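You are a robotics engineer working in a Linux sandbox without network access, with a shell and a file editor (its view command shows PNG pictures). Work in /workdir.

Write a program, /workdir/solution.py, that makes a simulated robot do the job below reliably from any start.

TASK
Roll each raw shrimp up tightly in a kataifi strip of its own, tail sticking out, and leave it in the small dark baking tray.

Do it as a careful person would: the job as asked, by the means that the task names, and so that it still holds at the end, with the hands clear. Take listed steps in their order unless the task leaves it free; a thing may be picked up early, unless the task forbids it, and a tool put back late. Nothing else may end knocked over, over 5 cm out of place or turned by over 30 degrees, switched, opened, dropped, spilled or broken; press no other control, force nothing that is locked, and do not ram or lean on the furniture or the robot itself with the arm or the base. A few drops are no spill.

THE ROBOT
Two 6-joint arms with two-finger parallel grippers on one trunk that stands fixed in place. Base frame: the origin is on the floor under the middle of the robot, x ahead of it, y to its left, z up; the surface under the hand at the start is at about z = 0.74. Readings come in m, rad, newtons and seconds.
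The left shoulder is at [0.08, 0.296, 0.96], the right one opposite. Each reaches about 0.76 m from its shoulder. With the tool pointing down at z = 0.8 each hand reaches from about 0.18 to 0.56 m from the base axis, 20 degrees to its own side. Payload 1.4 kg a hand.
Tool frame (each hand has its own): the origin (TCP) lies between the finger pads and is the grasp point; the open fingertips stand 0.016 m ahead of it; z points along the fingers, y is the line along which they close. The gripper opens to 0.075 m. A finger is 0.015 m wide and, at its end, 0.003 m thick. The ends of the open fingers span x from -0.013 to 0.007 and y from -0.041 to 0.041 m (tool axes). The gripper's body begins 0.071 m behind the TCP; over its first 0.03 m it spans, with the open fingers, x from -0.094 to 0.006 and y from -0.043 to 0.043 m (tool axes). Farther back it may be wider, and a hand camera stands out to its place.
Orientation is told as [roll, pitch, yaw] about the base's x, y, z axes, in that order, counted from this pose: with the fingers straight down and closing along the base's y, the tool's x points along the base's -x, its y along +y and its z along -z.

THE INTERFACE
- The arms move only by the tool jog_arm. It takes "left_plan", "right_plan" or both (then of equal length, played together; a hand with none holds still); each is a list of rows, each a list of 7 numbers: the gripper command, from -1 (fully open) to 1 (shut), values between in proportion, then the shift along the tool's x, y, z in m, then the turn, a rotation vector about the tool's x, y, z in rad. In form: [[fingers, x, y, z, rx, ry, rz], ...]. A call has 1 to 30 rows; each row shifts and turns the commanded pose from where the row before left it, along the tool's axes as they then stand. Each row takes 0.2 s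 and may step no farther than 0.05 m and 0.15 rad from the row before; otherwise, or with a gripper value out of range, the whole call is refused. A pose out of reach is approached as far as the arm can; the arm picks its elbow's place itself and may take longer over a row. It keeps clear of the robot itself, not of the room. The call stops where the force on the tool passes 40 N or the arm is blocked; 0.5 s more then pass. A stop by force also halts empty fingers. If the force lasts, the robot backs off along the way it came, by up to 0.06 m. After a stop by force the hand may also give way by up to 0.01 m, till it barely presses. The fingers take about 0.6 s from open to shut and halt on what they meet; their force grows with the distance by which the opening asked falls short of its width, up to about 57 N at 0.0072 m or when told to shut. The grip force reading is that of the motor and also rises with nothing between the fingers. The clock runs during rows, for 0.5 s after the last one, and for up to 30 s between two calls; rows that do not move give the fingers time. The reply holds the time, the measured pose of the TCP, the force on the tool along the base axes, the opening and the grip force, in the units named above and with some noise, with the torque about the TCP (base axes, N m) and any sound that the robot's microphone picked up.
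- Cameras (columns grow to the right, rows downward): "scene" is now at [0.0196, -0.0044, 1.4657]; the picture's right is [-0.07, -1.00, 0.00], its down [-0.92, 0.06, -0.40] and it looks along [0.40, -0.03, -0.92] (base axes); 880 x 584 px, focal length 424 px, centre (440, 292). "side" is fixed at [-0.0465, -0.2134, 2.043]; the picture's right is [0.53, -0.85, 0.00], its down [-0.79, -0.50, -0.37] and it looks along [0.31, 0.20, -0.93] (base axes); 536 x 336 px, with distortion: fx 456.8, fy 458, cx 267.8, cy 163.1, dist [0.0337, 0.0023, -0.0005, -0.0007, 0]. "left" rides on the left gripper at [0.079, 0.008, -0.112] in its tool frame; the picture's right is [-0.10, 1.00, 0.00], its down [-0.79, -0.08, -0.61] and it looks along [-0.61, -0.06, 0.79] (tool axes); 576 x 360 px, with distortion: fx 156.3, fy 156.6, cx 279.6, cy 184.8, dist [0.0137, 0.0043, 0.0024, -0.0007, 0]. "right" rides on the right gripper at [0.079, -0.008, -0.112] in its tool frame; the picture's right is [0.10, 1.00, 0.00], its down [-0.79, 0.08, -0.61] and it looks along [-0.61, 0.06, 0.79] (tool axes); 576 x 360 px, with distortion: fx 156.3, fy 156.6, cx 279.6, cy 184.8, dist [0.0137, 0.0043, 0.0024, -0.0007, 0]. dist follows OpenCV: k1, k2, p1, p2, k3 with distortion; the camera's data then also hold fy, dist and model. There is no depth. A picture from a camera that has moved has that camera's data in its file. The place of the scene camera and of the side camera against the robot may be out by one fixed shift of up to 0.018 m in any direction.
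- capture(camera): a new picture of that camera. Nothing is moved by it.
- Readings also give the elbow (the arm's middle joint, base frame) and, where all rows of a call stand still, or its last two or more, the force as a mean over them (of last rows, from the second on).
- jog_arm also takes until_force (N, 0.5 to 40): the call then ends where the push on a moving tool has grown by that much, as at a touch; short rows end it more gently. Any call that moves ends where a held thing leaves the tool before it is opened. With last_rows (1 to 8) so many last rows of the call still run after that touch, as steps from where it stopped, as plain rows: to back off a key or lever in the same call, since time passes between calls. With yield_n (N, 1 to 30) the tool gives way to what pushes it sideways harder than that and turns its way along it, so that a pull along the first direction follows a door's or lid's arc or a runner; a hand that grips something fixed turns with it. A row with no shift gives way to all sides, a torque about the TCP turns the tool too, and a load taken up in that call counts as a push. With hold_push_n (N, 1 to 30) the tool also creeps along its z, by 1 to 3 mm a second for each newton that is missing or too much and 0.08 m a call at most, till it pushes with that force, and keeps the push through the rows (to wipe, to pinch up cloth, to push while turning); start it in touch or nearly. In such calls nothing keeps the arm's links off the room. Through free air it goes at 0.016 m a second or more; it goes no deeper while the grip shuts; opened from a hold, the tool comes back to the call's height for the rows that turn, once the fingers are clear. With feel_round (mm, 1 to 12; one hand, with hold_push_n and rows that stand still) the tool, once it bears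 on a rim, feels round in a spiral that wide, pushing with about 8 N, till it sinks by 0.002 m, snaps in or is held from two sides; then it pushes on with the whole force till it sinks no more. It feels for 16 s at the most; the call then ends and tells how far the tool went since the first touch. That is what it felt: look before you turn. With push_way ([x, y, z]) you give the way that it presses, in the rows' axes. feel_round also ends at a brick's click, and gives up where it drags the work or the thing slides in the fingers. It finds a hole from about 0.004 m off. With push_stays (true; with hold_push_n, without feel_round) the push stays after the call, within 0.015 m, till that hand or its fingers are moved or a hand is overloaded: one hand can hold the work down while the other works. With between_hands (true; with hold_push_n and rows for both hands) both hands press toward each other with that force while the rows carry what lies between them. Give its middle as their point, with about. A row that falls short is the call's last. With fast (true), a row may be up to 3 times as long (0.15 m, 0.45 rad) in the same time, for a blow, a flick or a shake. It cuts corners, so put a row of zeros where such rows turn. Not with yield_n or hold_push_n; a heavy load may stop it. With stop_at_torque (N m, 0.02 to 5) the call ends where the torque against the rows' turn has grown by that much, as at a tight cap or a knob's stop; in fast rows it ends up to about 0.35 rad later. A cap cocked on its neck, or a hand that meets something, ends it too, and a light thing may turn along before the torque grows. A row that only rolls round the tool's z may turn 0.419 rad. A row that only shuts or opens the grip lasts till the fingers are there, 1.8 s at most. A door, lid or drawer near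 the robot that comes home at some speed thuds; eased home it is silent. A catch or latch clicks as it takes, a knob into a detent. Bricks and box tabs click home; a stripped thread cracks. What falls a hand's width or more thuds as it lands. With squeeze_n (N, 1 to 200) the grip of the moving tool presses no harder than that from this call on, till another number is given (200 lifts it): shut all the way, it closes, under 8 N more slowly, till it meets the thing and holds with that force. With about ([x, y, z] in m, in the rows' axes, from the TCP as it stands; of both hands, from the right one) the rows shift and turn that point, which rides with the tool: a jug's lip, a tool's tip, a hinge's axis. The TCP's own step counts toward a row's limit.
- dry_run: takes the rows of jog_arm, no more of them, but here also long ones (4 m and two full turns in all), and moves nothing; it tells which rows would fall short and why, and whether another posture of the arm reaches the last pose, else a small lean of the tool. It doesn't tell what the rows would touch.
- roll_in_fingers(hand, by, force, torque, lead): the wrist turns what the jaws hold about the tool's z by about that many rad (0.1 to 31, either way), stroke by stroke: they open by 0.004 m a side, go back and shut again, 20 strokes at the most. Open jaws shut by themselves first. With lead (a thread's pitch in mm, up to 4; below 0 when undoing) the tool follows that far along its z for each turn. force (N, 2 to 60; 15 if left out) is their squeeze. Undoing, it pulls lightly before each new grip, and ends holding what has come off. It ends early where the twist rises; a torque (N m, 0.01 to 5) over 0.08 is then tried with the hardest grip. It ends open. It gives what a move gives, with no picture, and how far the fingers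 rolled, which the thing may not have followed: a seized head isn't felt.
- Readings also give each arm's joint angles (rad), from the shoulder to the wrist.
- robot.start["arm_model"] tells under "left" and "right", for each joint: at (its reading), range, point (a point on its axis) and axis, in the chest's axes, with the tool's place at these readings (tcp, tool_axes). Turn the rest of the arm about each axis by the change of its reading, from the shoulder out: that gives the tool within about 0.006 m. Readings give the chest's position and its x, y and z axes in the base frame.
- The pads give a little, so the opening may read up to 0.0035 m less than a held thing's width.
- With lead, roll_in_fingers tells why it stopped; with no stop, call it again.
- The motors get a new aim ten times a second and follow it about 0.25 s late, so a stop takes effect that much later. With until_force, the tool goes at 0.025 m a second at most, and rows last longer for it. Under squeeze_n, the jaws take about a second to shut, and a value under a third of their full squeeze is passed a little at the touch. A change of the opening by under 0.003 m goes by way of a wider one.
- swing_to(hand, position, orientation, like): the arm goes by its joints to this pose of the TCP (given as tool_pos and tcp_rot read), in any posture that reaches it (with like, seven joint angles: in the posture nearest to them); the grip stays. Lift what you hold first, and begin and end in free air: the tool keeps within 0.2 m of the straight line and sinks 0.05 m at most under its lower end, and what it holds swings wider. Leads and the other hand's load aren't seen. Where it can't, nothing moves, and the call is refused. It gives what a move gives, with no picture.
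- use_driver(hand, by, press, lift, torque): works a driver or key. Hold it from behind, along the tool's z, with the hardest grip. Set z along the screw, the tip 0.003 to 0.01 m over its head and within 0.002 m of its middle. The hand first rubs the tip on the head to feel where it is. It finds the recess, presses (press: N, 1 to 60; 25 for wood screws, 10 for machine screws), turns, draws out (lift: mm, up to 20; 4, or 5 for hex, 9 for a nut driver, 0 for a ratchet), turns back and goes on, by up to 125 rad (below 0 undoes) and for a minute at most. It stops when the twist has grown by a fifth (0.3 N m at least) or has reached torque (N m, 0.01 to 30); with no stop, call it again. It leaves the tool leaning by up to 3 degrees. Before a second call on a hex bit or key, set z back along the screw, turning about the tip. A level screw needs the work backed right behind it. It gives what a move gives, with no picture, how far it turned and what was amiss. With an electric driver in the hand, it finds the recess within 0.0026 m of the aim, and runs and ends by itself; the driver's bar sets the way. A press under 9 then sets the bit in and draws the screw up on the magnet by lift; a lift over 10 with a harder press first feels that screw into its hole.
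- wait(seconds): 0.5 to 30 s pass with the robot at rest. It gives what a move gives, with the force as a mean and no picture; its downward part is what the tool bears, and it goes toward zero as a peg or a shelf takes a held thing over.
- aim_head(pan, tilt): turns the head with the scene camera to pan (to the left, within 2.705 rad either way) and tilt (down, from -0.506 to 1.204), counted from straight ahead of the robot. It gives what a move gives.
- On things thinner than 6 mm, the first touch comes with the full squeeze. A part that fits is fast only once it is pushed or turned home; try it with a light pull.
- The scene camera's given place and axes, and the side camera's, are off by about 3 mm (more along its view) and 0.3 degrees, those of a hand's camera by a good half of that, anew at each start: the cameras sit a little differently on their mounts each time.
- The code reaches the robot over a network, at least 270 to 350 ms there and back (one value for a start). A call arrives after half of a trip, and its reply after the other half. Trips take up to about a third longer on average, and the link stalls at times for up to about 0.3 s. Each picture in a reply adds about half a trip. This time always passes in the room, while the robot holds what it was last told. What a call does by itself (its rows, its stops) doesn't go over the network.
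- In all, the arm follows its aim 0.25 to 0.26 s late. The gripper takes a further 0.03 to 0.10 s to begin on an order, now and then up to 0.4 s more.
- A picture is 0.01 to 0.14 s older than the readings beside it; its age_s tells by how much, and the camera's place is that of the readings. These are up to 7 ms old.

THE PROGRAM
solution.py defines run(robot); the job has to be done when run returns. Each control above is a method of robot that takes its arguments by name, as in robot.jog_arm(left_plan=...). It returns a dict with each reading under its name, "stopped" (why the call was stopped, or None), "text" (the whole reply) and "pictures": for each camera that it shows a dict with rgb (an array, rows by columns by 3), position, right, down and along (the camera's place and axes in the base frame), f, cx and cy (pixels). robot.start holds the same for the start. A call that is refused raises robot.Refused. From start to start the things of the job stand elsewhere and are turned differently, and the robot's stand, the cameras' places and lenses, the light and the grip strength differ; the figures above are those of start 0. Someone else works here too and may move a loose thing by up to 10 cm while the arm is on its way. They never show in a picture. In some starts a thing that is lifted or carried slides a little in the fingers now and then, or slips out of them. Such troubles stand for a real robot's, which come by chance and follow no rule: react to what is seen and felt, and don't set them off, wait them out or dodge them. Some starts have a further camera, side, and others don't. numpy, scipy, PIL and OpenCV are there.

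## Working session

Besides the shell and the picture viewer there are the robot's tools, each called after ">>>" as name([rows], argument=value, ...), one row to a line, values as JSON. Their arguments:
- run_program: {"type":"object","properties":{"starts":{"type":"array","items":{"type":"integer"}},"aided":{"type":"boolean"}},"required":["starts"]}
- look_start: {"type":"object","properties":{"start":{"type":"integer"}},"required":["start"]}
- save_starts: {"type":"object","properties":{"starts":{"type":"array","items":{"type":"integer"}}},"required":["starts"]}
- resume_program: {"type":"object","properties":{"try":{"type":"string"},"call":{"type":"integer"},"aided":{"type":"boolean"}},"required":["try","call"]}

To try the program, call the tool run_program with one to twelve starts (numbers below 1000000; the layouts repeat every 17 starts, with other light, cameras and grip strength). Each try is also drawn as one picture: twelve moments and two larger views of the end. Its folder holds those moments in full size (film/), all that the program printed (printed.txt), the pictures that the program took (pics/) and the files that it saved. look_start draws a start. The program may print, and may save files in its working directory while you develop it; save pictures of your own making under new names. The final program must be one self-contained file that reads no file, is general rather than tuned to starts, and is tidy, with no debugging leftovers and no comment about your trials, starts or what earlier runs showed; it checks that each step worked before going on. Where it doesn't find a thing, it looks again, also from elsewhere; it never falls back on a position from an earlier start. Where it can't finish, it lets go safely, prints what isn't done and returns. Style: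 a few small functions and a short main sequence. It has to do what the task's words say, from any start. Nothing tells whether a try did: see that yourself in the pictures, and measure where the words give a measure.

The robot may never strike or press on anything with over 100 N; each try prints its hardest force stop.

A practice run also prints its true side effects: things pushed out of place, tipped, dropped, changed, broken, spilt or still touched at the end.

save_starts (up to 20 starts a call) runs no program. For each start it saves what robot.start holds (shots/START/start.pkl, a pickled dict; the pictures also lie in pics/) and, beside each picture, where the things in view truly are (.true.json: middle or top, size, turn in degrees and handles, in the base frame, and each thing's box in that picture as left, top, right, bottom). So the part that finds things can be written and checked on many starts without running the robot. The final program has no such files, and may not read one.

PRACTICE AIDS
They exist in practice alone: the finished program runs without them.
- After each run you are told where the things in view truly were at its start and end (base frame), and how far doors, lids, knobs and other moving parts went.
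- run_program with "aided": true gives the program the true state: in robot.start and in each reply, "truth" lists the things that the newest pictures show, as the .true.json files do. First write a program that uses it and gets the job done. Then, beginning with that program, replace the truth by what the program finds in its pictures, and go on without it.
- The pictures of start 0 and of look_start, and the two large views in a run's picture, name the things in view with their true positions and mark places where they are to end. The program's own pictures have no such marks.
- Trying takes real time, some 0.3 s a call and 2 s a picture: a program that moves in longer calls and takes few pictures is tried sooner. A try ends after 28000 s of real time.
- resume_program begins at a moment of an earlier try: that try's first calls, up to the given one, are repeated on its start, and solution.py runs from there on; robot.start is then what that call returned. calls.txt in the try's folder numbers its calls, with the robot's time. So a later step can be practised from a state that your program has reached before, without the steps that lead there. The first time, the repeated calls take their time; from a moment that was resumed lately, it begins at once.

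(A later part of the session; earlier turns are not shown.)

```bash
cd /workdir/dev; wc -l p0_head.py p1_arm.py p2_see.py p3_roll.py dbg.py v3.py stub.py b.sh; cat p0_head.py
```

```text
  201 p0_head.py
  234 p1_arm.py
  168 p2_see.py
  565 p3_roll.py
   99 dbg.py
    1 v3.py
   22 stub.py
    1 b.sh
 1291 total
"""Roll each shrimp up in its own kataifi strip and leave the rolls in the baking tray."""
from functools import partial
from itertools import product

import cv2
import numpy as np
from scipy import ndimage
from scipy.spatial.transform import Rotation

rad = np.radians
UP = np.array([0.0, 0.0, 1.0])
DOWN_POSE = np.diag([-1.0, 1.0, -1.0])
TIP = np.array([-0.003, 0.0, 0.016])       # middle of the fingertips in the tool frame
HAND_CORNERS = np.array([[0.082, 0, -0.112], [-0.094, 0, -0.08], [0, 0.04, -0.08], [0, -0.04, -0.08]])   # camera and body
PLATE_EDGE = np.array([0.19, 0.872])       # they keep ahead of this x or above this z
NEAREST_LANE = 0.308                       # least x at which a hand can work in the tray
OPEN = 0.075
WRIST_LAG = np.array([0, 0, 0, 0.45, 0.45, 0.45])          # in rows, behind the big joints
STICTION = rad([0.08, 0.2, 0.15, 0.5, 0.5, 0.5])
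JOINT_MARGIN, LEAST_ELBOW = rad(3), rad(28)
ERROR_SPREAD = np.repeat([0.01, 0.06, 0.012, 0.001, 0.003], 3)   # big joints, wrist, base, camera place, camera turn

COUNTER_Z, BOARD_Z = 0.740, 0.762
BOARD_SIZE = np.array([0.26, 0.30])
STRIP_LENGTH, STRIP_WIDTH, STRIP_THICK = 0.23, 0.038, 0.002
SHRIMP_LENGTH, SHRIMP_RADIUS = 0.095, 0.0105
GRIP_TO_HEAD, GRIP_TO_TAIL = 0.0265, 0.0685                # from the thickest part, which the strip goes round
SHRIMP_TINT = np.array([-0.07, -0.105])    # log red/green and log green/blue, against the counter's
SHADED_TINT = np.array([-0.055, -0.08])    # of a shrimp in the shade of a hand
STRIP_TINT = np.array([0.02, 0.235, 0.45])  # the same, and log brightness
TRAY_SIZE, TRAY_INSIDE = np.array([0.21, 0.17]), np.array([0.204, 0.164])
TRAY_FLOOR_Z, TRAY_RIM_Z, RIM_WIDTH = 0.744, 0.754, 0.005
FLAP = 0.068                               # length of strip before the shrimp
FOLD_RADIUS = 0.0135                       # of a shrimp in its first layer
ROLL_RADIUS = 0.0165                       # of a finished roll
HEAD_TURNS = ((0.0, 1.05), (0.2, 1.0), (-0.2, 1.1), (0.0, 0.9))
OTHER_VIEWS = ((0, 0, 0.02), (0.02, 0.015, 0.03), (-0.015, -0.02, 0.03), (-0.03, 0, 0))   # shifts of a hand that looks again
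GRIP_HEIGHT = 0.006                        # of the fingertips over what a gripped shrimp lies on
CARRY_DEPTH = 0.008                        # of the fingertips past the middle of a carried roll
TAILWARD = 0.005                           # it is held this far off its sleeve's middle, nearer to its balance
LEANS, ANY_LEANS, LOOK_TILT = rad([10, 15, 20, 25, 30, 5, 0]), rad(np.arange(-20, 36, 5)), rad(25)
PINCH_TILT = rad(-5)                       # of a hand that takes the strip's end off the board
FIRST_TILT, LAST_TILT = rad(-18), rad(42)  # between which the hand turns a roll that it holds
SETTING_TILTS = (42, 35, 28)               # degrees by which the hand tilts forward to set a roll at the wall
WALL_GAP = 0.003                           # left between a roll and the tray's wall
PINCH = 0.0012                             # opening that holds the strip without cutting into it
WIPE_OPENINGS = (0.02, 0.03, 0.03, 0.03, 0.03)
GENTLE = 4                                 # squeeze on food, N


class Stuck(Exception):
    """A step that cannot be done."""


# ---------------------------------------------------------------- geometry

def turn(vector):
    return Rotation.from_rotvec(vector).as_matrix()


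def turn_of(matrix):
    return Rotation.from_matrix(matrix).as_rotvec()


def unit(vector):
    return vector / np.linalg.norm(vector, axis=-1, keepdims=True)


def heading(angle):
    return np.array([np.cos(angle), np.sin(angle), 0.0])


def wrapped(angle, period=2 * np.pi):
    return (angle + period / 2) % period - period / 2


def squared_up(matrix):
    u, _, vt = np.linalg.svd(matrix)
    return u @ vt


def pose(point, yaw, tilt=0.0, lean=0.0):
    """Fingertip place and attitude: tilt leans the hand along its closing line, lean toward its camera."""
    return np.array([*point, yaw, tilt, lean], float)


def raised(place, by):
    return place + np.r_[UP * by, 0, 0, 0]


def attitude(place):
    return Rotation.from_euler("ZXY", [place[3], -place[4], -place[5]]).as_matrix() @ DOWN_POSE


class Frame:
    """A level frame: a point, and a heading along which its first axis runs."""

    def __init__(self, point, yaw):
        self.point, self.yaw = np.array(point, float), float(yaw)
        self.axes = turn(UP * yaw)

    def at(self, along=0.0, across=0.0, up=0.0):
        return self.point + self.axes @ [along, across, up]

    def local(self, points):
        return (points - self.point) @ self.axes


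class View:
    """A picture with the place and the lens of its camera."""

    def __init__(self, picture):
        self.rgb = np.asarray(picture["rgb"], np.float32)
        self.position = np.array(picture["position"], float)
        self.axes = squared_up(np.array([picture["right"], picture["down"], picture["along"]], float).T)
        self.lens = np.array([[picture["f"], 0, picture["cx"]], [0, picture.get("fy", picture["f"]), picture["cy"]],
                              [0, 0, 1]], float)
        self.distortion = np.array(picture.get("dist", np.zeros(5)), float)
        self.white = np.zeros(3)

    def pixels(self, points):
        x, y, z = np.moveaxis((points - self.position) @ self.axes, -1, 0)
        x, y = (np.clip(v / np.maximum(z, 1e-4), -3, 3) for v in (x, y))
        k1, k2, p1, p2, k3 = self.distortion
        r2 = x * x + y * y
        gain = 1 + r2 * (k1 + r2 * (k2 + r2 * k3))
        x, y = x * gain + 2 * p1 * x * y + p2 * (r2 + 2 * x * x), y * gain + p1 * (r2 + 2 * y * y) + 2 * p2 * x * y
        return np.stack([x, y], -1) * self.lens.diagonal()[:2] + self.lens[:2, 2]

    def rays(self, pixels):
        """Directions through these pixels, in the camera's own axes."""
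        flat = cv2.undistortPoints(np.float64(pixels).reshape(-1, 1, 2), self.lens, self.distortion)[:, 0]
        return np.c_[flat, np.ones(len(flat))]

    def colours(self, points):
        """Colours seen at a grid of points; black outside the picture."""
        return cv2.remap(self.rgb, self.pixels(points).astype(np.float32), None, cv2.INTER_LINEAR)

    def tints(self, points):
        return tint_of(self.colours(points)) - self.white


def tint_of(rgb):
    """Red against green, green against blue, and brightness, as logarithms."""
    return np.log(rgb + 4) @ np.float32([[1, 0, 0], [-1, 1, 1], [0, -1, 0]])


def grid(frame, along, across, cell):
    """Points of a level grid in this frame, between the given bounds."""
    a, b = np.meshgrid(np.arange(*along, cell), np.arange(*across, cell), indexing="ij")
    return frame.point + a[..., None] * frame.axes[:, 0] + b[..., None] * frame.axes[:, 1]


def board_corners(board, margin=0.0):
    return np.array([board.at(*(BOARD_SIZE / 2 + margin) * signs) for signs in ((-1, -1), (1, -1), (1, 1), (-1, 1))])


def board_edges(view, board, reach):
    """Where the wood ends within so many pixels of the board's sides: their numbers, and rays in the camera's axes."""
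    wood = view.colours(grid(board, (-0.1, 0.1), (-0.12, 0.12), 0.005)).reshape(-1, 3)
    ratio = np.exp(0.45 * np.percentile(tint_of(wood[wood[:, 0] >= min(40, wood[:, 0].max())])[:, 0], 60))
    picture = cv2.GaussianBlur(view.rgb, (0, 0), 0.7)
    picture = picture[..., 0] - ratio * picture[..., 1]
    corners, steps, sides, pixels = board_corners(board), np.arange(-reach - 5, reach + 5.1, 0.5), [], [np.zeros((0, 2))]
    for side, (start, end) in enumerate(zip(corners, np.roll(corners, -1, 0))):
        if np.cross(end - start, view.position - start)[2] < -0.001:
            continue                       # seen from outside, the board's flank blurs its edge
        line = view.pixels(start + np.linspace(0.04, 0.96, 60)[:, None] * (end - start))
        outward = unit(np.gradient(line, axis=0) + 1e-9) @ [[0, 1], [-1, 0]]
        spots = line[:, None] + steps[:, None] * outward[:, None]
        red = ndimage.map_coordinates(picture, spots[..., ::-1].transpose(2, 0, 1), order=1, cval=np.nan)
        spans = np.lib.stride_tricks.sliding_window_view(red, 21, axis=1)
        inner, outer = spans[..., 2:8].mean(2), spans[..., 13:].mean(2)
        beyond = np.fmax.accumulate(outer[:, ::-1], axis=1)[:, ::-1]
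        drop = np.nan_to_num(inner - np.clip(outer + beyond, 0, None) + (spans[..., 9] - spans[..., 11]) / 2)
        for row, best in enumerate(drop.argmax(1)):
            high, low = inner[row, best], outer[row, best]
            if drop[row, best] > 8 and high > 8 and low < 0.25 * high and beyond[row, best] < 0.5 * high:
                past = np.clip((spans[row, best, 5:16] - low) / (high - low), 0, 1).sum() - 5.5
                sides.append(side)
                pixels.append(spots[row, best + 10][None] + 0.5 * past * outward[row])
    return np.array(sides, int), unit(view.rays(np.vstack(pixels))) if sides else np.zeros((0, 3))


def edge_misses(position, axes, sides, rays, board):
    """The angles by which these rays of a camera pass their sides of the board."""
    corners = board_corners(board) - position
    return np.sum(rays @ axes.T * unit(np.cross(np.roll(corners, -1, 0), corners))[sides], axis=1)


def robust_fit(misses, values, spread, scales):
    """The values that make most misses small; spread tells how far from zero each is expected."""
    for scale in scales:
        now = misses(values)
        slopes = np.array([misses(values + 1e-6 * e) - now for e in np.eye(len(values))]).T / 1e-6
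        weights = 1 / (1 + (now / scale) ** 2) ** 2 / 0.025 ** 2
        values = values - np.linalg.solve(slopes.T @ (slopes * weights[:, None]) + np.diag(spread ** -2.0),
                                          slopes.T @ (weights * now) + values / spread ** 2)
    return values
```

```bash
cd /workdir/dev; cat p1_arm.py
```

```text
# ---------------------------------------------------------------- the arms

class Arm:
    """One arm, steered by where its fingertips truly are."""

    def __init__(self, robot, name):
        self.robot, self.name = robot, name
        self.side = 1 if name == "left" else -1
        model, chest = robot.start["arm_model"][name], np.array(robot.start["chest position"])
        self.used = np.linalg.norm(model["axis"], axis=1) > 0.5
        self.zero, ranges, self.axes = (np.array(model[k])[self.used] for k in ("at", "range", "axis"))
        self.limits = np.array([ranges[:, 0] + JOINT_MARGIN, ranges[:, 1] - JOINT_MARGIN])
        self.limits[0, 2] = LEAST_ELBOW
        self.pivots = np.array(model["point"])[self.used] + chest
        self.tool = np.array(model["tcp"]) + chest, squared_up(np.array(model["tool_axes"]).T)
        self.lever = self.forward(np.array([0, 0.4, 1.5, 1.24, 1.57, 0]))[2][:3, 3:]
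        self.error = np.zeros(15)          # true minus read, in the order of ERROR_SPREAD
        self.sightings = []                # joint angles, with the board's outline as seen from there
        self.sag = np.zeros(6)             # commanded minus reached joint angles
        self.opening = OPEN
        self.white = np.zeros(3)
        self.read(robot.start)
        self.restart()
        view, (point, axes) = View(robot.start["pictures"][name]), self.aim
        self.mount = axes.T @ (view.position - point), axes.T @ view.axes

    def read(self, reply):
        self.reply, self.width = reply, reply[self.name + "_width"]
        axes = Rotation.from_euler("xyz", reply[self.name + "_tcp_rot"]).as_matrix() @ DOWN_POSE
        self.joints = self.inverse(reply[self.name + "_tool_pos"], axes, np.array(reply[self.name + "_joint angles"])[self.used])[0]

    def restart(self):
        """Go on from the measured pose, which a stop makes the commanded one."""
        self.aim = self.forward(self.joints)[:2]
        self.goal, self.going = self.joints, np.zeros(6)
        self.place = self.true_place(self.joints)

    def forward(self, joints):
        """TCP, tool axes and Jacobian at these joint angles."""
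        axes, shift, hinges, pivots = np.eye(3), np.zeros(3), [], []
        for axis, pivot, step in zip(self.axes, self.pivots, turn(unit(self.axes) * (joints - self.zero)[:, None])):
            hinges.append(axes @ axis)
            pivots.append(axes @ pivot + shift)
            axes = axes @ step
            shift = pivots[-1] - axes @ pivot
        point = axes @ self.tool[0] + shift
        return point, axes @ self.tool[1], np.c_[np.cross(hinges, point - pivots), hinges].T

    def inverse(self, point, axes, joints, low=-np.inf, high=np.inf):
        """Joint angles within these bounds for a TCP pose, and by how much they miss it. The attitude gives way first."""
        weight = np.repeat([1.0, 0.05], 3)
        for _ in range(30):
            here, turned, jacobian = self.forward(joints)
            miss = weight * np.r_[point - here, turn_of(axes @ turned.T)]
            jacobian = jacobian * weight[:, None]
            jacobian = jacobian * np.where(miss @ jacobian > 0, joints < high, joints > low)
            step = np.linalg.solve(jacobian.T @ jacobian + 1e-6 * np.eye(6), miss @ jacobian)
            if (longest := np.abs(step).max()) < 1e-4:
                break
            joints = np.clip(joints + step * min(1.0, 0.3 / longest), low, high)
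        return joints, np.linalg.norm(miss)

    def solve(self, place, seed=None):
        """Joint readings that bring the fingertips to this pose, and by how much they miss it."""
        if seed is None:
            swing = -self.side * np.arctan2(*(place[:3] - self.pivots[0])[1::-1])
            seed = np.array([swing, 0.6, 1.5, 0.9, 1.5, wrapped(self.side * place[3] + swing)])
        axes, offset = attitude(place), self.error[:6]
        joints, miss = self.inverse(place[:3] - axes @ TIP - self.base_shift(self.error), axes,
                                    np.clip(seed, *self.limits) + offset, *(self.limits + offset))
        return joints - offset, miss

    def reaches(self, *places):
        """Whether the arm gets to all these poses and keeps its hand off the robot's own plate."""
        for place in places:
            joints, miss = self.solve(place)
            point, axes, _ = self.forward(joints)
            if miss > 5e-4 or np.any(np.all((point + HAND_CORNERS @ axes.T)[:, ::2] < PLATE_EDGE, axis=1)):
                return False
        return True

    def least_lean(self, *places, leans=LEANS):
        """The least lean with which all these poses are reached, or None."""
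        return next((lean for lean in leans if self.reaches(*(np.r_[place[:5], lean] for place in places))), None)

    def base_shift(self, error):
        """Wrist errors turn the hand but hardly shift the fingertips while they point down; this makes up for it."""
        return error[6:9] - self.lever @ error[3:6]

    def true_tool(self, joints, error):
        point, axes, _ = self.forward(joints + error[:6])
        return point + self.base_shift(error), axes

    def true_camera(self, joints, error):
        point, axes = self.true_tool(joints, error)
        return point + axes @ (self.mount[0] + error[9:12]), axes @ turn(error[12:]) @ self.mount[1]

    def true_place(self, joints):
        point, axes = self.true_tool(joints, self.error)
        yaw, tilt, lean = Rotation.from_matrix(axes @ DOWN_POSE).as_euler("ZXY")
        expected = self.side * (joints[5] - joints[0])
        return pose(point + axes @ TIP, expected + wrapped(yaw - expected), -tilt, -lean)

    def rows(self, goals, widths):
        """Rows that lead each joint by its lag and friction, so that the fingertips keep to the path."""
        goals = np.vstack([goals[:1], goals, goals[-1:], goals[-1:]])
        speeds = (goals[2:] - goals[:-2]) / 2
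        goals = (goals[2:] + 4 * goals[1:-1] + goals[:-2]) / 6
        rows = []
        for goal, speed, width in zip(goals, speeds, widths + widths[-1:]):
            self.going = np.clip(self.going + speed / STICTION, -1, 1)
            point, axes, _ = self.forward(goal + WRIST_LAG * speed + STICTION * self.going + self.sag)
            shift, swing = self.aim[1].T @ (point - self.aim[0]), turn_of(self.aim[1].T @ axes)
            parts = int(max(np.linalg.norm(shift) / 0.049, np.linalg.norm(swing) / 0.148)) + 1
            for part in range(parts):
                piece = turn(swing * part / parts).T @ shift / parts
                rows.append([float(1 - 2 * width / OPEN), *map(float, piece), *map(float, swing / parts)])
            self.aim = point, axes
        return rows

    def play(self, rows, **options):
        self.read(self.robot.jog_arm(**{self.name + "_plan": rows}, **options))
        if self.reply["stopped"] or "short" in self.reply["text"]:
            note("STOP", self.name, (self.reply["stopped"] or "")[:90], [l[60:190] for l in self.reply["text"].split("\n") if "short" in l]) #DBG
            self.restart()
            return False
        return True

    def follow(self, goals, widths, free, thin=False):
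        """Play these joint goals and openings, one for each row. True if nothing stopped the arm.

        A thin thing shifts in the fingers without being lost, so a stop for that reason does not end the move."""
        self.opening, place, first = widths[-1], self.place, 0
        while first < len(goals) - 1:
            count, before = 28, (self.aim, self.going)
            while len(rows := self.rows(goals[first:first + count + 1], widths[first:first + count + 1])) > 30:
                count, (self.aim, self.going) = count - 1, before
            if not self.play(rows):
                if not (thin and "left the tool" in (self.reply["stopped"] or "")):
                    return False
                count = 1 + np.abs(goals[first:first + count] - self.joints).sum(1).argmin()
            first += count
        self.goal, self.place = goals[-1], place
        if free:
            self.sag += 0.25 * np.clip(self.goal - self.joints, -0.02, 0.02)
        return True

    def move(self, *places, opening=None, step=0.02, swing=0.07, free=False, thin=False):
        """Move along straight legs through these poses; an opening of 0 keeps the grip shut."""
        goals, widths = [self.goal], [self.opening]
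        openings, steps = (np.broadcast_to(v, len(places)) for v in (self.opening if opening is None else opening, step))
        for place, width, step in zip(places, openings, steps):
            leg, before = place - self.place, widths[-1]
            leg[3] = wrapped(leg[3])
            count = int(np.ceil(max(np.linalg.norm(leg[:3]) / step, np.linalg.norm(leg[3:]) / swing, 1e-9)))
            for share in np.arange(1, count + 1) / count:
                goals.append(self.solve(self.place + share * leg, goals[-1])[0])
                widths.append(before + share * (width - before) if before else width)
            self.place = place
        return self.follow(np.array(goals), widths, free, thin)

    def travel(self, place, opening=None, step=0.04):
        """Go to a pose through free air, by the joints."""
        goal = self.solve(place)[0]
        count = int(max(np.abs(goal - self.goal).max() / 0.11, np.linalg.norm((place - self.place)[:3]) / step)) + 2
        self.place = place
        return self.follow(np.linspace(self.goal, goal, count + 1),
                           [self.opening if opening is None else opening] * (count + 1), True)

    def feel(self, place):
        """Lower the fingers in small steps onto the surface expected at this pose. Returns the surface's height."""
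        place = raised(place, self.corner(place) + 0.009)
        self.move(place, free=True)
        idle = self.reply[self.name + "_wrist_force"][2]
        for depth in np.arange(0.002, 0.03, 0.002):
            if not self.move(raised(place, -depth)) or self.reply[self.name + "_wrist_force"][2] > idle + 7:
                break
        return self.true_place(self.joints)[2] - self.corner(place)

    def corner(self, place):
        """How far the lowest corner of a finger lies under the middle of the fingertips."""
        return self.opening / 2 * abs(np.sin(place[4])) + 0.0075 * abs(np.sin(place[5]))

    def grip(self, opening, force=200):
        """Set the opening; 0 shuts with this force. Returns the width reached."""
        self.opening = opening
        self.play([[1 - 2 * opening / OPEN] + [0.0] * 6] * 2, squeeze_n=force)
        return self.width

    def holds(self):
        return self.opening == 0 and self.width > 0.015

    def look(self):
        """A new view from the hand's camera, put at the place where that camera truly is."""
        before = 0
        for _ in range(4):                 # a picture is older than its readings, so it counts once the next one is alike
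            view = View(self.robot.capture(camera=self.name)["pictures"][self.name])
            shades = np.log(cv2.resize(view.rgb[..., 1], None, fx=1 / 6, fy=1 / 6, interpolation=cv2.INTER_AREA) + 20)
            if np.std(shades - before) < 0.04:
                break
            before = shades
        axes = view.axes @ self.mount[1].T
        self.joints = self.inverse(view.position - axes @ self.mount[0], axes, self.joints)[0]
        view.position, view.axes = self.true_camera(self.joints, self.error)
        view.white = self.white
        return view

    def seek(self, find, *hints):
        """What find makes of the hand's view, or None. The hand rises and shifts for further looks if need be."""
        home, found = self.place, find(self.look(), *hints)
        for shift in OTHER_VIEWS:
            if not found and self.reaches(place := home + np.r_[shift, 0, 0, 0]):
                self.move(place, free=True)
                found = find(self.look(), *hints)
        return found

    def learn_from(self, view, board):
        """Refit the arm's errors to all its views of the board. Returns how many edge points of this view fit."""
        self.sightings.append((self.joints, view))
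        for reach in (35, 15, 8, 4) if len(self.sightings) < 4 else (10, 4):
            edges = []
            for joints, seen in self.sightings:
                seen.position, seen.axes = self.true_camera(joints, self.error)
                edges.append((joints, board_edges(seen, board, reach)))

            def misses(error):
                return np.concatenate([edge_misses(*self.true_camera(j, error), *found, board) for j, found in edges])

            self.error = robust_fit(misses, self.error, ERROR_SPREAD, np.geomspace(reach / 150, reach / 600, 4))
        self.place = self.true_place(self.goal)
        view.position, view.axes = self.true_camera(self.joints, self.error)
        return np.sum(np.abs(edge_misses(view.position, view.axes, *edges[-1][1], board)) < 0.012)
```

```bash
cd /workdir/dev; cat p2_see.py
```

```text
# ---------------------------------------------------------------- seeing

def woodiness(tint):
    return np.clip(tint[..., 0] / 0.15, 0, 1)


def yellowness(tint):
    redder = tint[..., 0] - 0.36 * tint[..., 1]
    return np.clip(tint[..., 1] / 0.14 - 0.25, 0, 1) * np.clip(0.9 - redder / 0.09, 0, 1) * (redder > -0.2)


def darkness(tint):
    dark = np.clip(-(tint[..., 0] + tint[..., 1]) / 0.25, 0, 1) * (tint[..., 0] > -0.3)
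    return np.where(tint[..., 2] > -2.8, dark, 0.4)        # black lies outside the picture


def greyness(tint, grey):
    distance = np.linalg.norm((tint[..., :2] - grey) / [0.07, 0.085], axis=-1)
    return np.exp(-distance ** 4) * np.clip(tint[..., 2] / 0.4 + 3, 0, 1)


def box_outline(size, along, across):
    return np.maximum(np.abs(along) - size[0] / 2, np.abs(across) - size[1] / 2)


def shrimp_outline(along, across):
    radius = np.interp(along, [-0.053, -0.03, -0.005, 0.017], [0.0055, 0.008, 0.0102, 0.0097])
    return np.maximum(np.hypot(np.maximum(along - 0.017, 0), across) - radius, -0.053 - along)


def matches(values, points, outline, half, band, angles, depth=1.0):
    """Places where the values are high inside an outline, to this depth, and low in a band round it.

    Returns (score, frame) pairs, best first."""
    cell = np.linalg.norm(points[1, 0] - points[0, 0])
    steps = np.arange(-int(half / cell), int(half / cell) + 1) * cell
    offsets = steps[:, None, None] * unit(points[1, 0] - points[0, 0]) + steps[None, :, None] * unit(points[0, 1] - points[0, 0])
    scores = []
    for angle in angles:
        distance = outline(offsets @ heading(angle), offsets @ heading(angle + np.pi / 2))
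        core, body, whole = (np.clip(0.5 - (distance - edge) / cell, 0, 1) for edge in (-depth, 0, band))
        inside, outside = body - core, whole - body
        scores.append(cv2.filter2D(np.float32(values), -1, np.float32(inside / inside.sum() - outside / outside.sum())))
    best, turns = np.max(scores, 0), np.argmax(scores, 0)
    peaks = np.argwhere(best == ndimage.maximum_filter(best, int(0.06 / cell)))
    return sorted(((best[i, j], Frame(points[i, j], angles[turns[i, j]])) for i, j in peaks), key=lambda match: -match[0])


def granite_tint(view, board):
    """The colour of the counter beside the board, against which all tints of this camera are told."""
    points = grid(Frame(board.at(up=COUNTER_Z - BOARD_Z), board.yaw), (-0.16, 0.13), (-0.19, 0.19), 0.002)
    colours = view.colours(points)[box_outline(BOARD_SIZE, *board.local(points).transpose(2, 0, 1)[:2]) > 0.015]
    return np.median(tint_of(colours[colours.sum(1) > 30]), 0)


def find_board(view):
    """The board's top. The camera's height is put right by the board's known size."""
    points = grid(Frame(UP * BOARD_Z, 0), (0.17, 0.75), (-0.45, 0.45), 0.004)
    view.white = np.median(tint_of(view.colours(points[20:110, 15:-15])), (0, 1))
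    score, board = matches(woodiness(view.tints(points)), points, partial(box_outline, BOARD_SIZE), 0.22, 0.02,
                           rad(np.arange(-30, 31, 2)))[0]
    if score < 0.35:
        return None
    for reach in (8, 3):
        sides, rays = board_edges(view, board, reach)

        def misses(change):
            moved = Frame(board.point + change[:3], board.yaw + change[3])
            return 3 * edge_misses(view.position, view.axes, sides, rays, moved)

        change = robust_fit(misses, np.zeros(4), np.array([0.02, 0.02, 0.012, 0.1]), np.geomspace(0.05, 0.01, 4))
        board = Frame(board.point + change[:3] * [1, 1, 0], board.yaw + change[3])
        view.position[2] -= change[2]
    view.white = granite_tint(view, board)
    return board


def find_strips(view, board):
    """The middle of each strip that lies flat on the board, heading away from the robot."""
    points = grid(board, (-0.19, 0.17), (-0.17, 0.17), 0.0015)
    found = matches(yellowness(view.tints(points)), points, partial(box_outline, (STRIP_LENGTH, STRIP_WIDTH)), 0.135, 0.012,
                    board.yaw + rad(np.arange(-12, 12.1, 0.5)))
    return [strip for score, strip in found[:2] if score > 0.5]


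def find_tray(view, board):
    points = grid(Frame(board.point * [1, 1, 0] + [0, 0, TRAY_RIM_Z], 0), (-0.3, 0.3), (-0.56, -0.1), 0.002)
    tint = view.tints(points)
    score, tray = matches(darkness(tint), points, partial(box_outline, TRAY_SIZE), 0.15, 0.015, rad(np.arange(-40, 41, 2)))[0]
    return Frame([*tray.point[:2], TRAY_FLOOR_Z], tray.yaw) if score > 0.35 else None


def find_shrimps(view, grey, around, size, cell, angles):
    """Bare shrimps near this point of a floor, clearest first: frames under their thickest part that point to the head."""
    points = grid(Frame(around + UP * SHRIMP_RADIUS, 0), (-size[0], size[0]), (-size[1], size[1]), cell)
    found = matches(greyness(view.tints(points), grey), points, shrimp_outline, 0.065, 0.007, angles)
    return [(score, Frame(shrimp.at(up=-SHRIMP_RADIUS), shrimp.yaw)) for score, shrimp in found if score > 0.1]


def strip_white(view, strips):
    """The counter's tint for this camera, told from the strips that it sees."""
    colours = np.concatenate([view.colours(grid(strip, (-0.09, 0.09), (-0.01, 0.01), 0.002)).reshape(-1, 3) for strip in strips])
    colours = colours[colours.sum(1) > 0.5 * np.percentile(colours.sum(1), 90)]
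    return np.median(tint_of(colours), 0) - STRIP_TINT


def end_outline(along, across):
    return np.maximum(np.abs(across) - STRIP_WIDTH / 2, -along)


def find_shrimp(view, near, swing):
    """The bare shrimp that lies close to this frame, along it within so many degrees, or None. In doubt it points the same way."""
    angles = near.yaw + rad(np.arange(-swing, swing, 3))
    found = [(score - doubt - np.linalg.norm(shrimp.point - near.point), shrimp) for flip, doubt in ((0, 0), (np.pi, 0.02))
             for score, shrimp in find_shrimps(view, SHADED_TINT, near.point, (0.075, 0.075), 0.0015, angles + flip) if score > 0.35]
    return max(found, key=lambda match: match[0])[1] if found else None


def find_bare_shrimps(view, board):
    """Shrimps on the board or on the counter to its left, each with how clearly it shows."""
    middle, size = np.array([0.46, board.point[1] + 0.16, COUNTER_Z + 0.003]), np.array([0.29, 0.34])
    found = [(score, shrimp) for score, shrimp in find_shrimps(view, SHRIMP_TINT, middle, size, 0.002, rad(np.arange(0, 360, 5)))
             if score > 0.5 and np.all(np.abs(shrimp.point - middle)[:2] < size - 0.03)]
    for _, shrimp in found:
        if box_outline(BOARD_SIZE, *board.local(shrimp.point)[:2]) < 0.005:
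            shrimp.point += (view.position - shrimp.point) * (BOARD_Z - middle[2]) / (view.position[2] - middle[2])
    return found


def find_end(view, lane):
    """The lane, moved to where the end of its strip lies, or None."""
    points = grid(Frame(lane.at(up=STRIP_THICK), lane.yaw), (-0.07, 0.07), (-0.06, 0.06), 0.001)
    found = matches(yellowness(view.tints(points)), points, end_outline, 0.04, 0.008, lane.yaw + rad(np.arange(-6, 7, 2)))
    return next((Lane(end.at(up=-STRIP_THICK), lane.yaw) for score, end in found
                 if score > 0.4 and np.abs(lane.local(end.point)).max() < 0.035), None)


def pastry(view, points):
    """Which of these points show kataifi, and not just its mirror image in the tray."""
    tint = view.tints(points)
    yellow = ndimage.median_filter(yellowness(tint), 3) > 0.45
    return yellow & (tint[..., 2] > np.median(tint[yellow, 2]) - 0.85) if yellow.any() else yellow


def find_roll(view, near, radius):
    """A lane that starts under the wrapped shrimp close to this one, or None. It tells where the strip's free end is."""
    ahead, _, above = near.local(view.position) - UP * radius
    points = grid(Frame(near.at(up=radius), near.yaw), (-0.06, 0.06), (-0.045, 0.045), 0.001)
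    sleeve = pastry(view, points)
    back = np.argmax(ndimage.minimum_filter1d(sleeve.sum(1), 9, origin=-4) > 13)
    if not 3 < back < 90 or sleeve[back + 4:back + 24].sum(1).min() < 18:
        return None
    across = np.average(np.arange(90), weights=sleeve[back + 1:back + 7].sum(0))
    roll = Lane(points[back, int(across)] + near.axes @ [(radius + 0.002) * np.hypot(1, ahead / above), 0, -radius], near.yaw)
    flat = pastry(view, grid(Frame(roll.at(up=STRIP_THICK), near.yaw), (-0.01, 0.19), (-0.055, 0.055), 0.001))
    roll.loose = 0.001 * np.argmax(np.cumsum(np.minimum(flat.sum(1), 32) - 14)) - 0.01
    return roll


def find_wall(view, wall, middle):
    """The lane from the tray's wall, moved to where the tray's rim now is, or None. The tray's middle lies so far across."""
    centre = Frame(wall.at(TRAY_INSIDE[1] / 2, middle, TRAY_RIM_Z - TRAY_FLOOR_Z), wall.yaw)
    points = grid(centre, (-0.15, 0.15), (-0.17, 0.17), 0.001)
    found = matches(darkness(view.tints(points)), points, partial(box_outline, TRAY_SIZE[::-1] + 0.004), 0.135, 0.005,
                    wall.yaw + rad(np.arange(-10, 10.1, 1)), 0.005)
    Lane.score = next((score for score, tray in found if np.linalg.norm(tray.point - centre.point) < 0.035), 0) #DBG2
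    return next((Lane(tray.at(-TRAY_INSIDE[1] / 2, -middle, TRAY_FLOOR_Z - TRAY_RIM_Z), tray.yaw) for score, tray in found
                 if score > 0.1 and np.linalg.norm(tray.point - centre.point) < 0.035), None)
```

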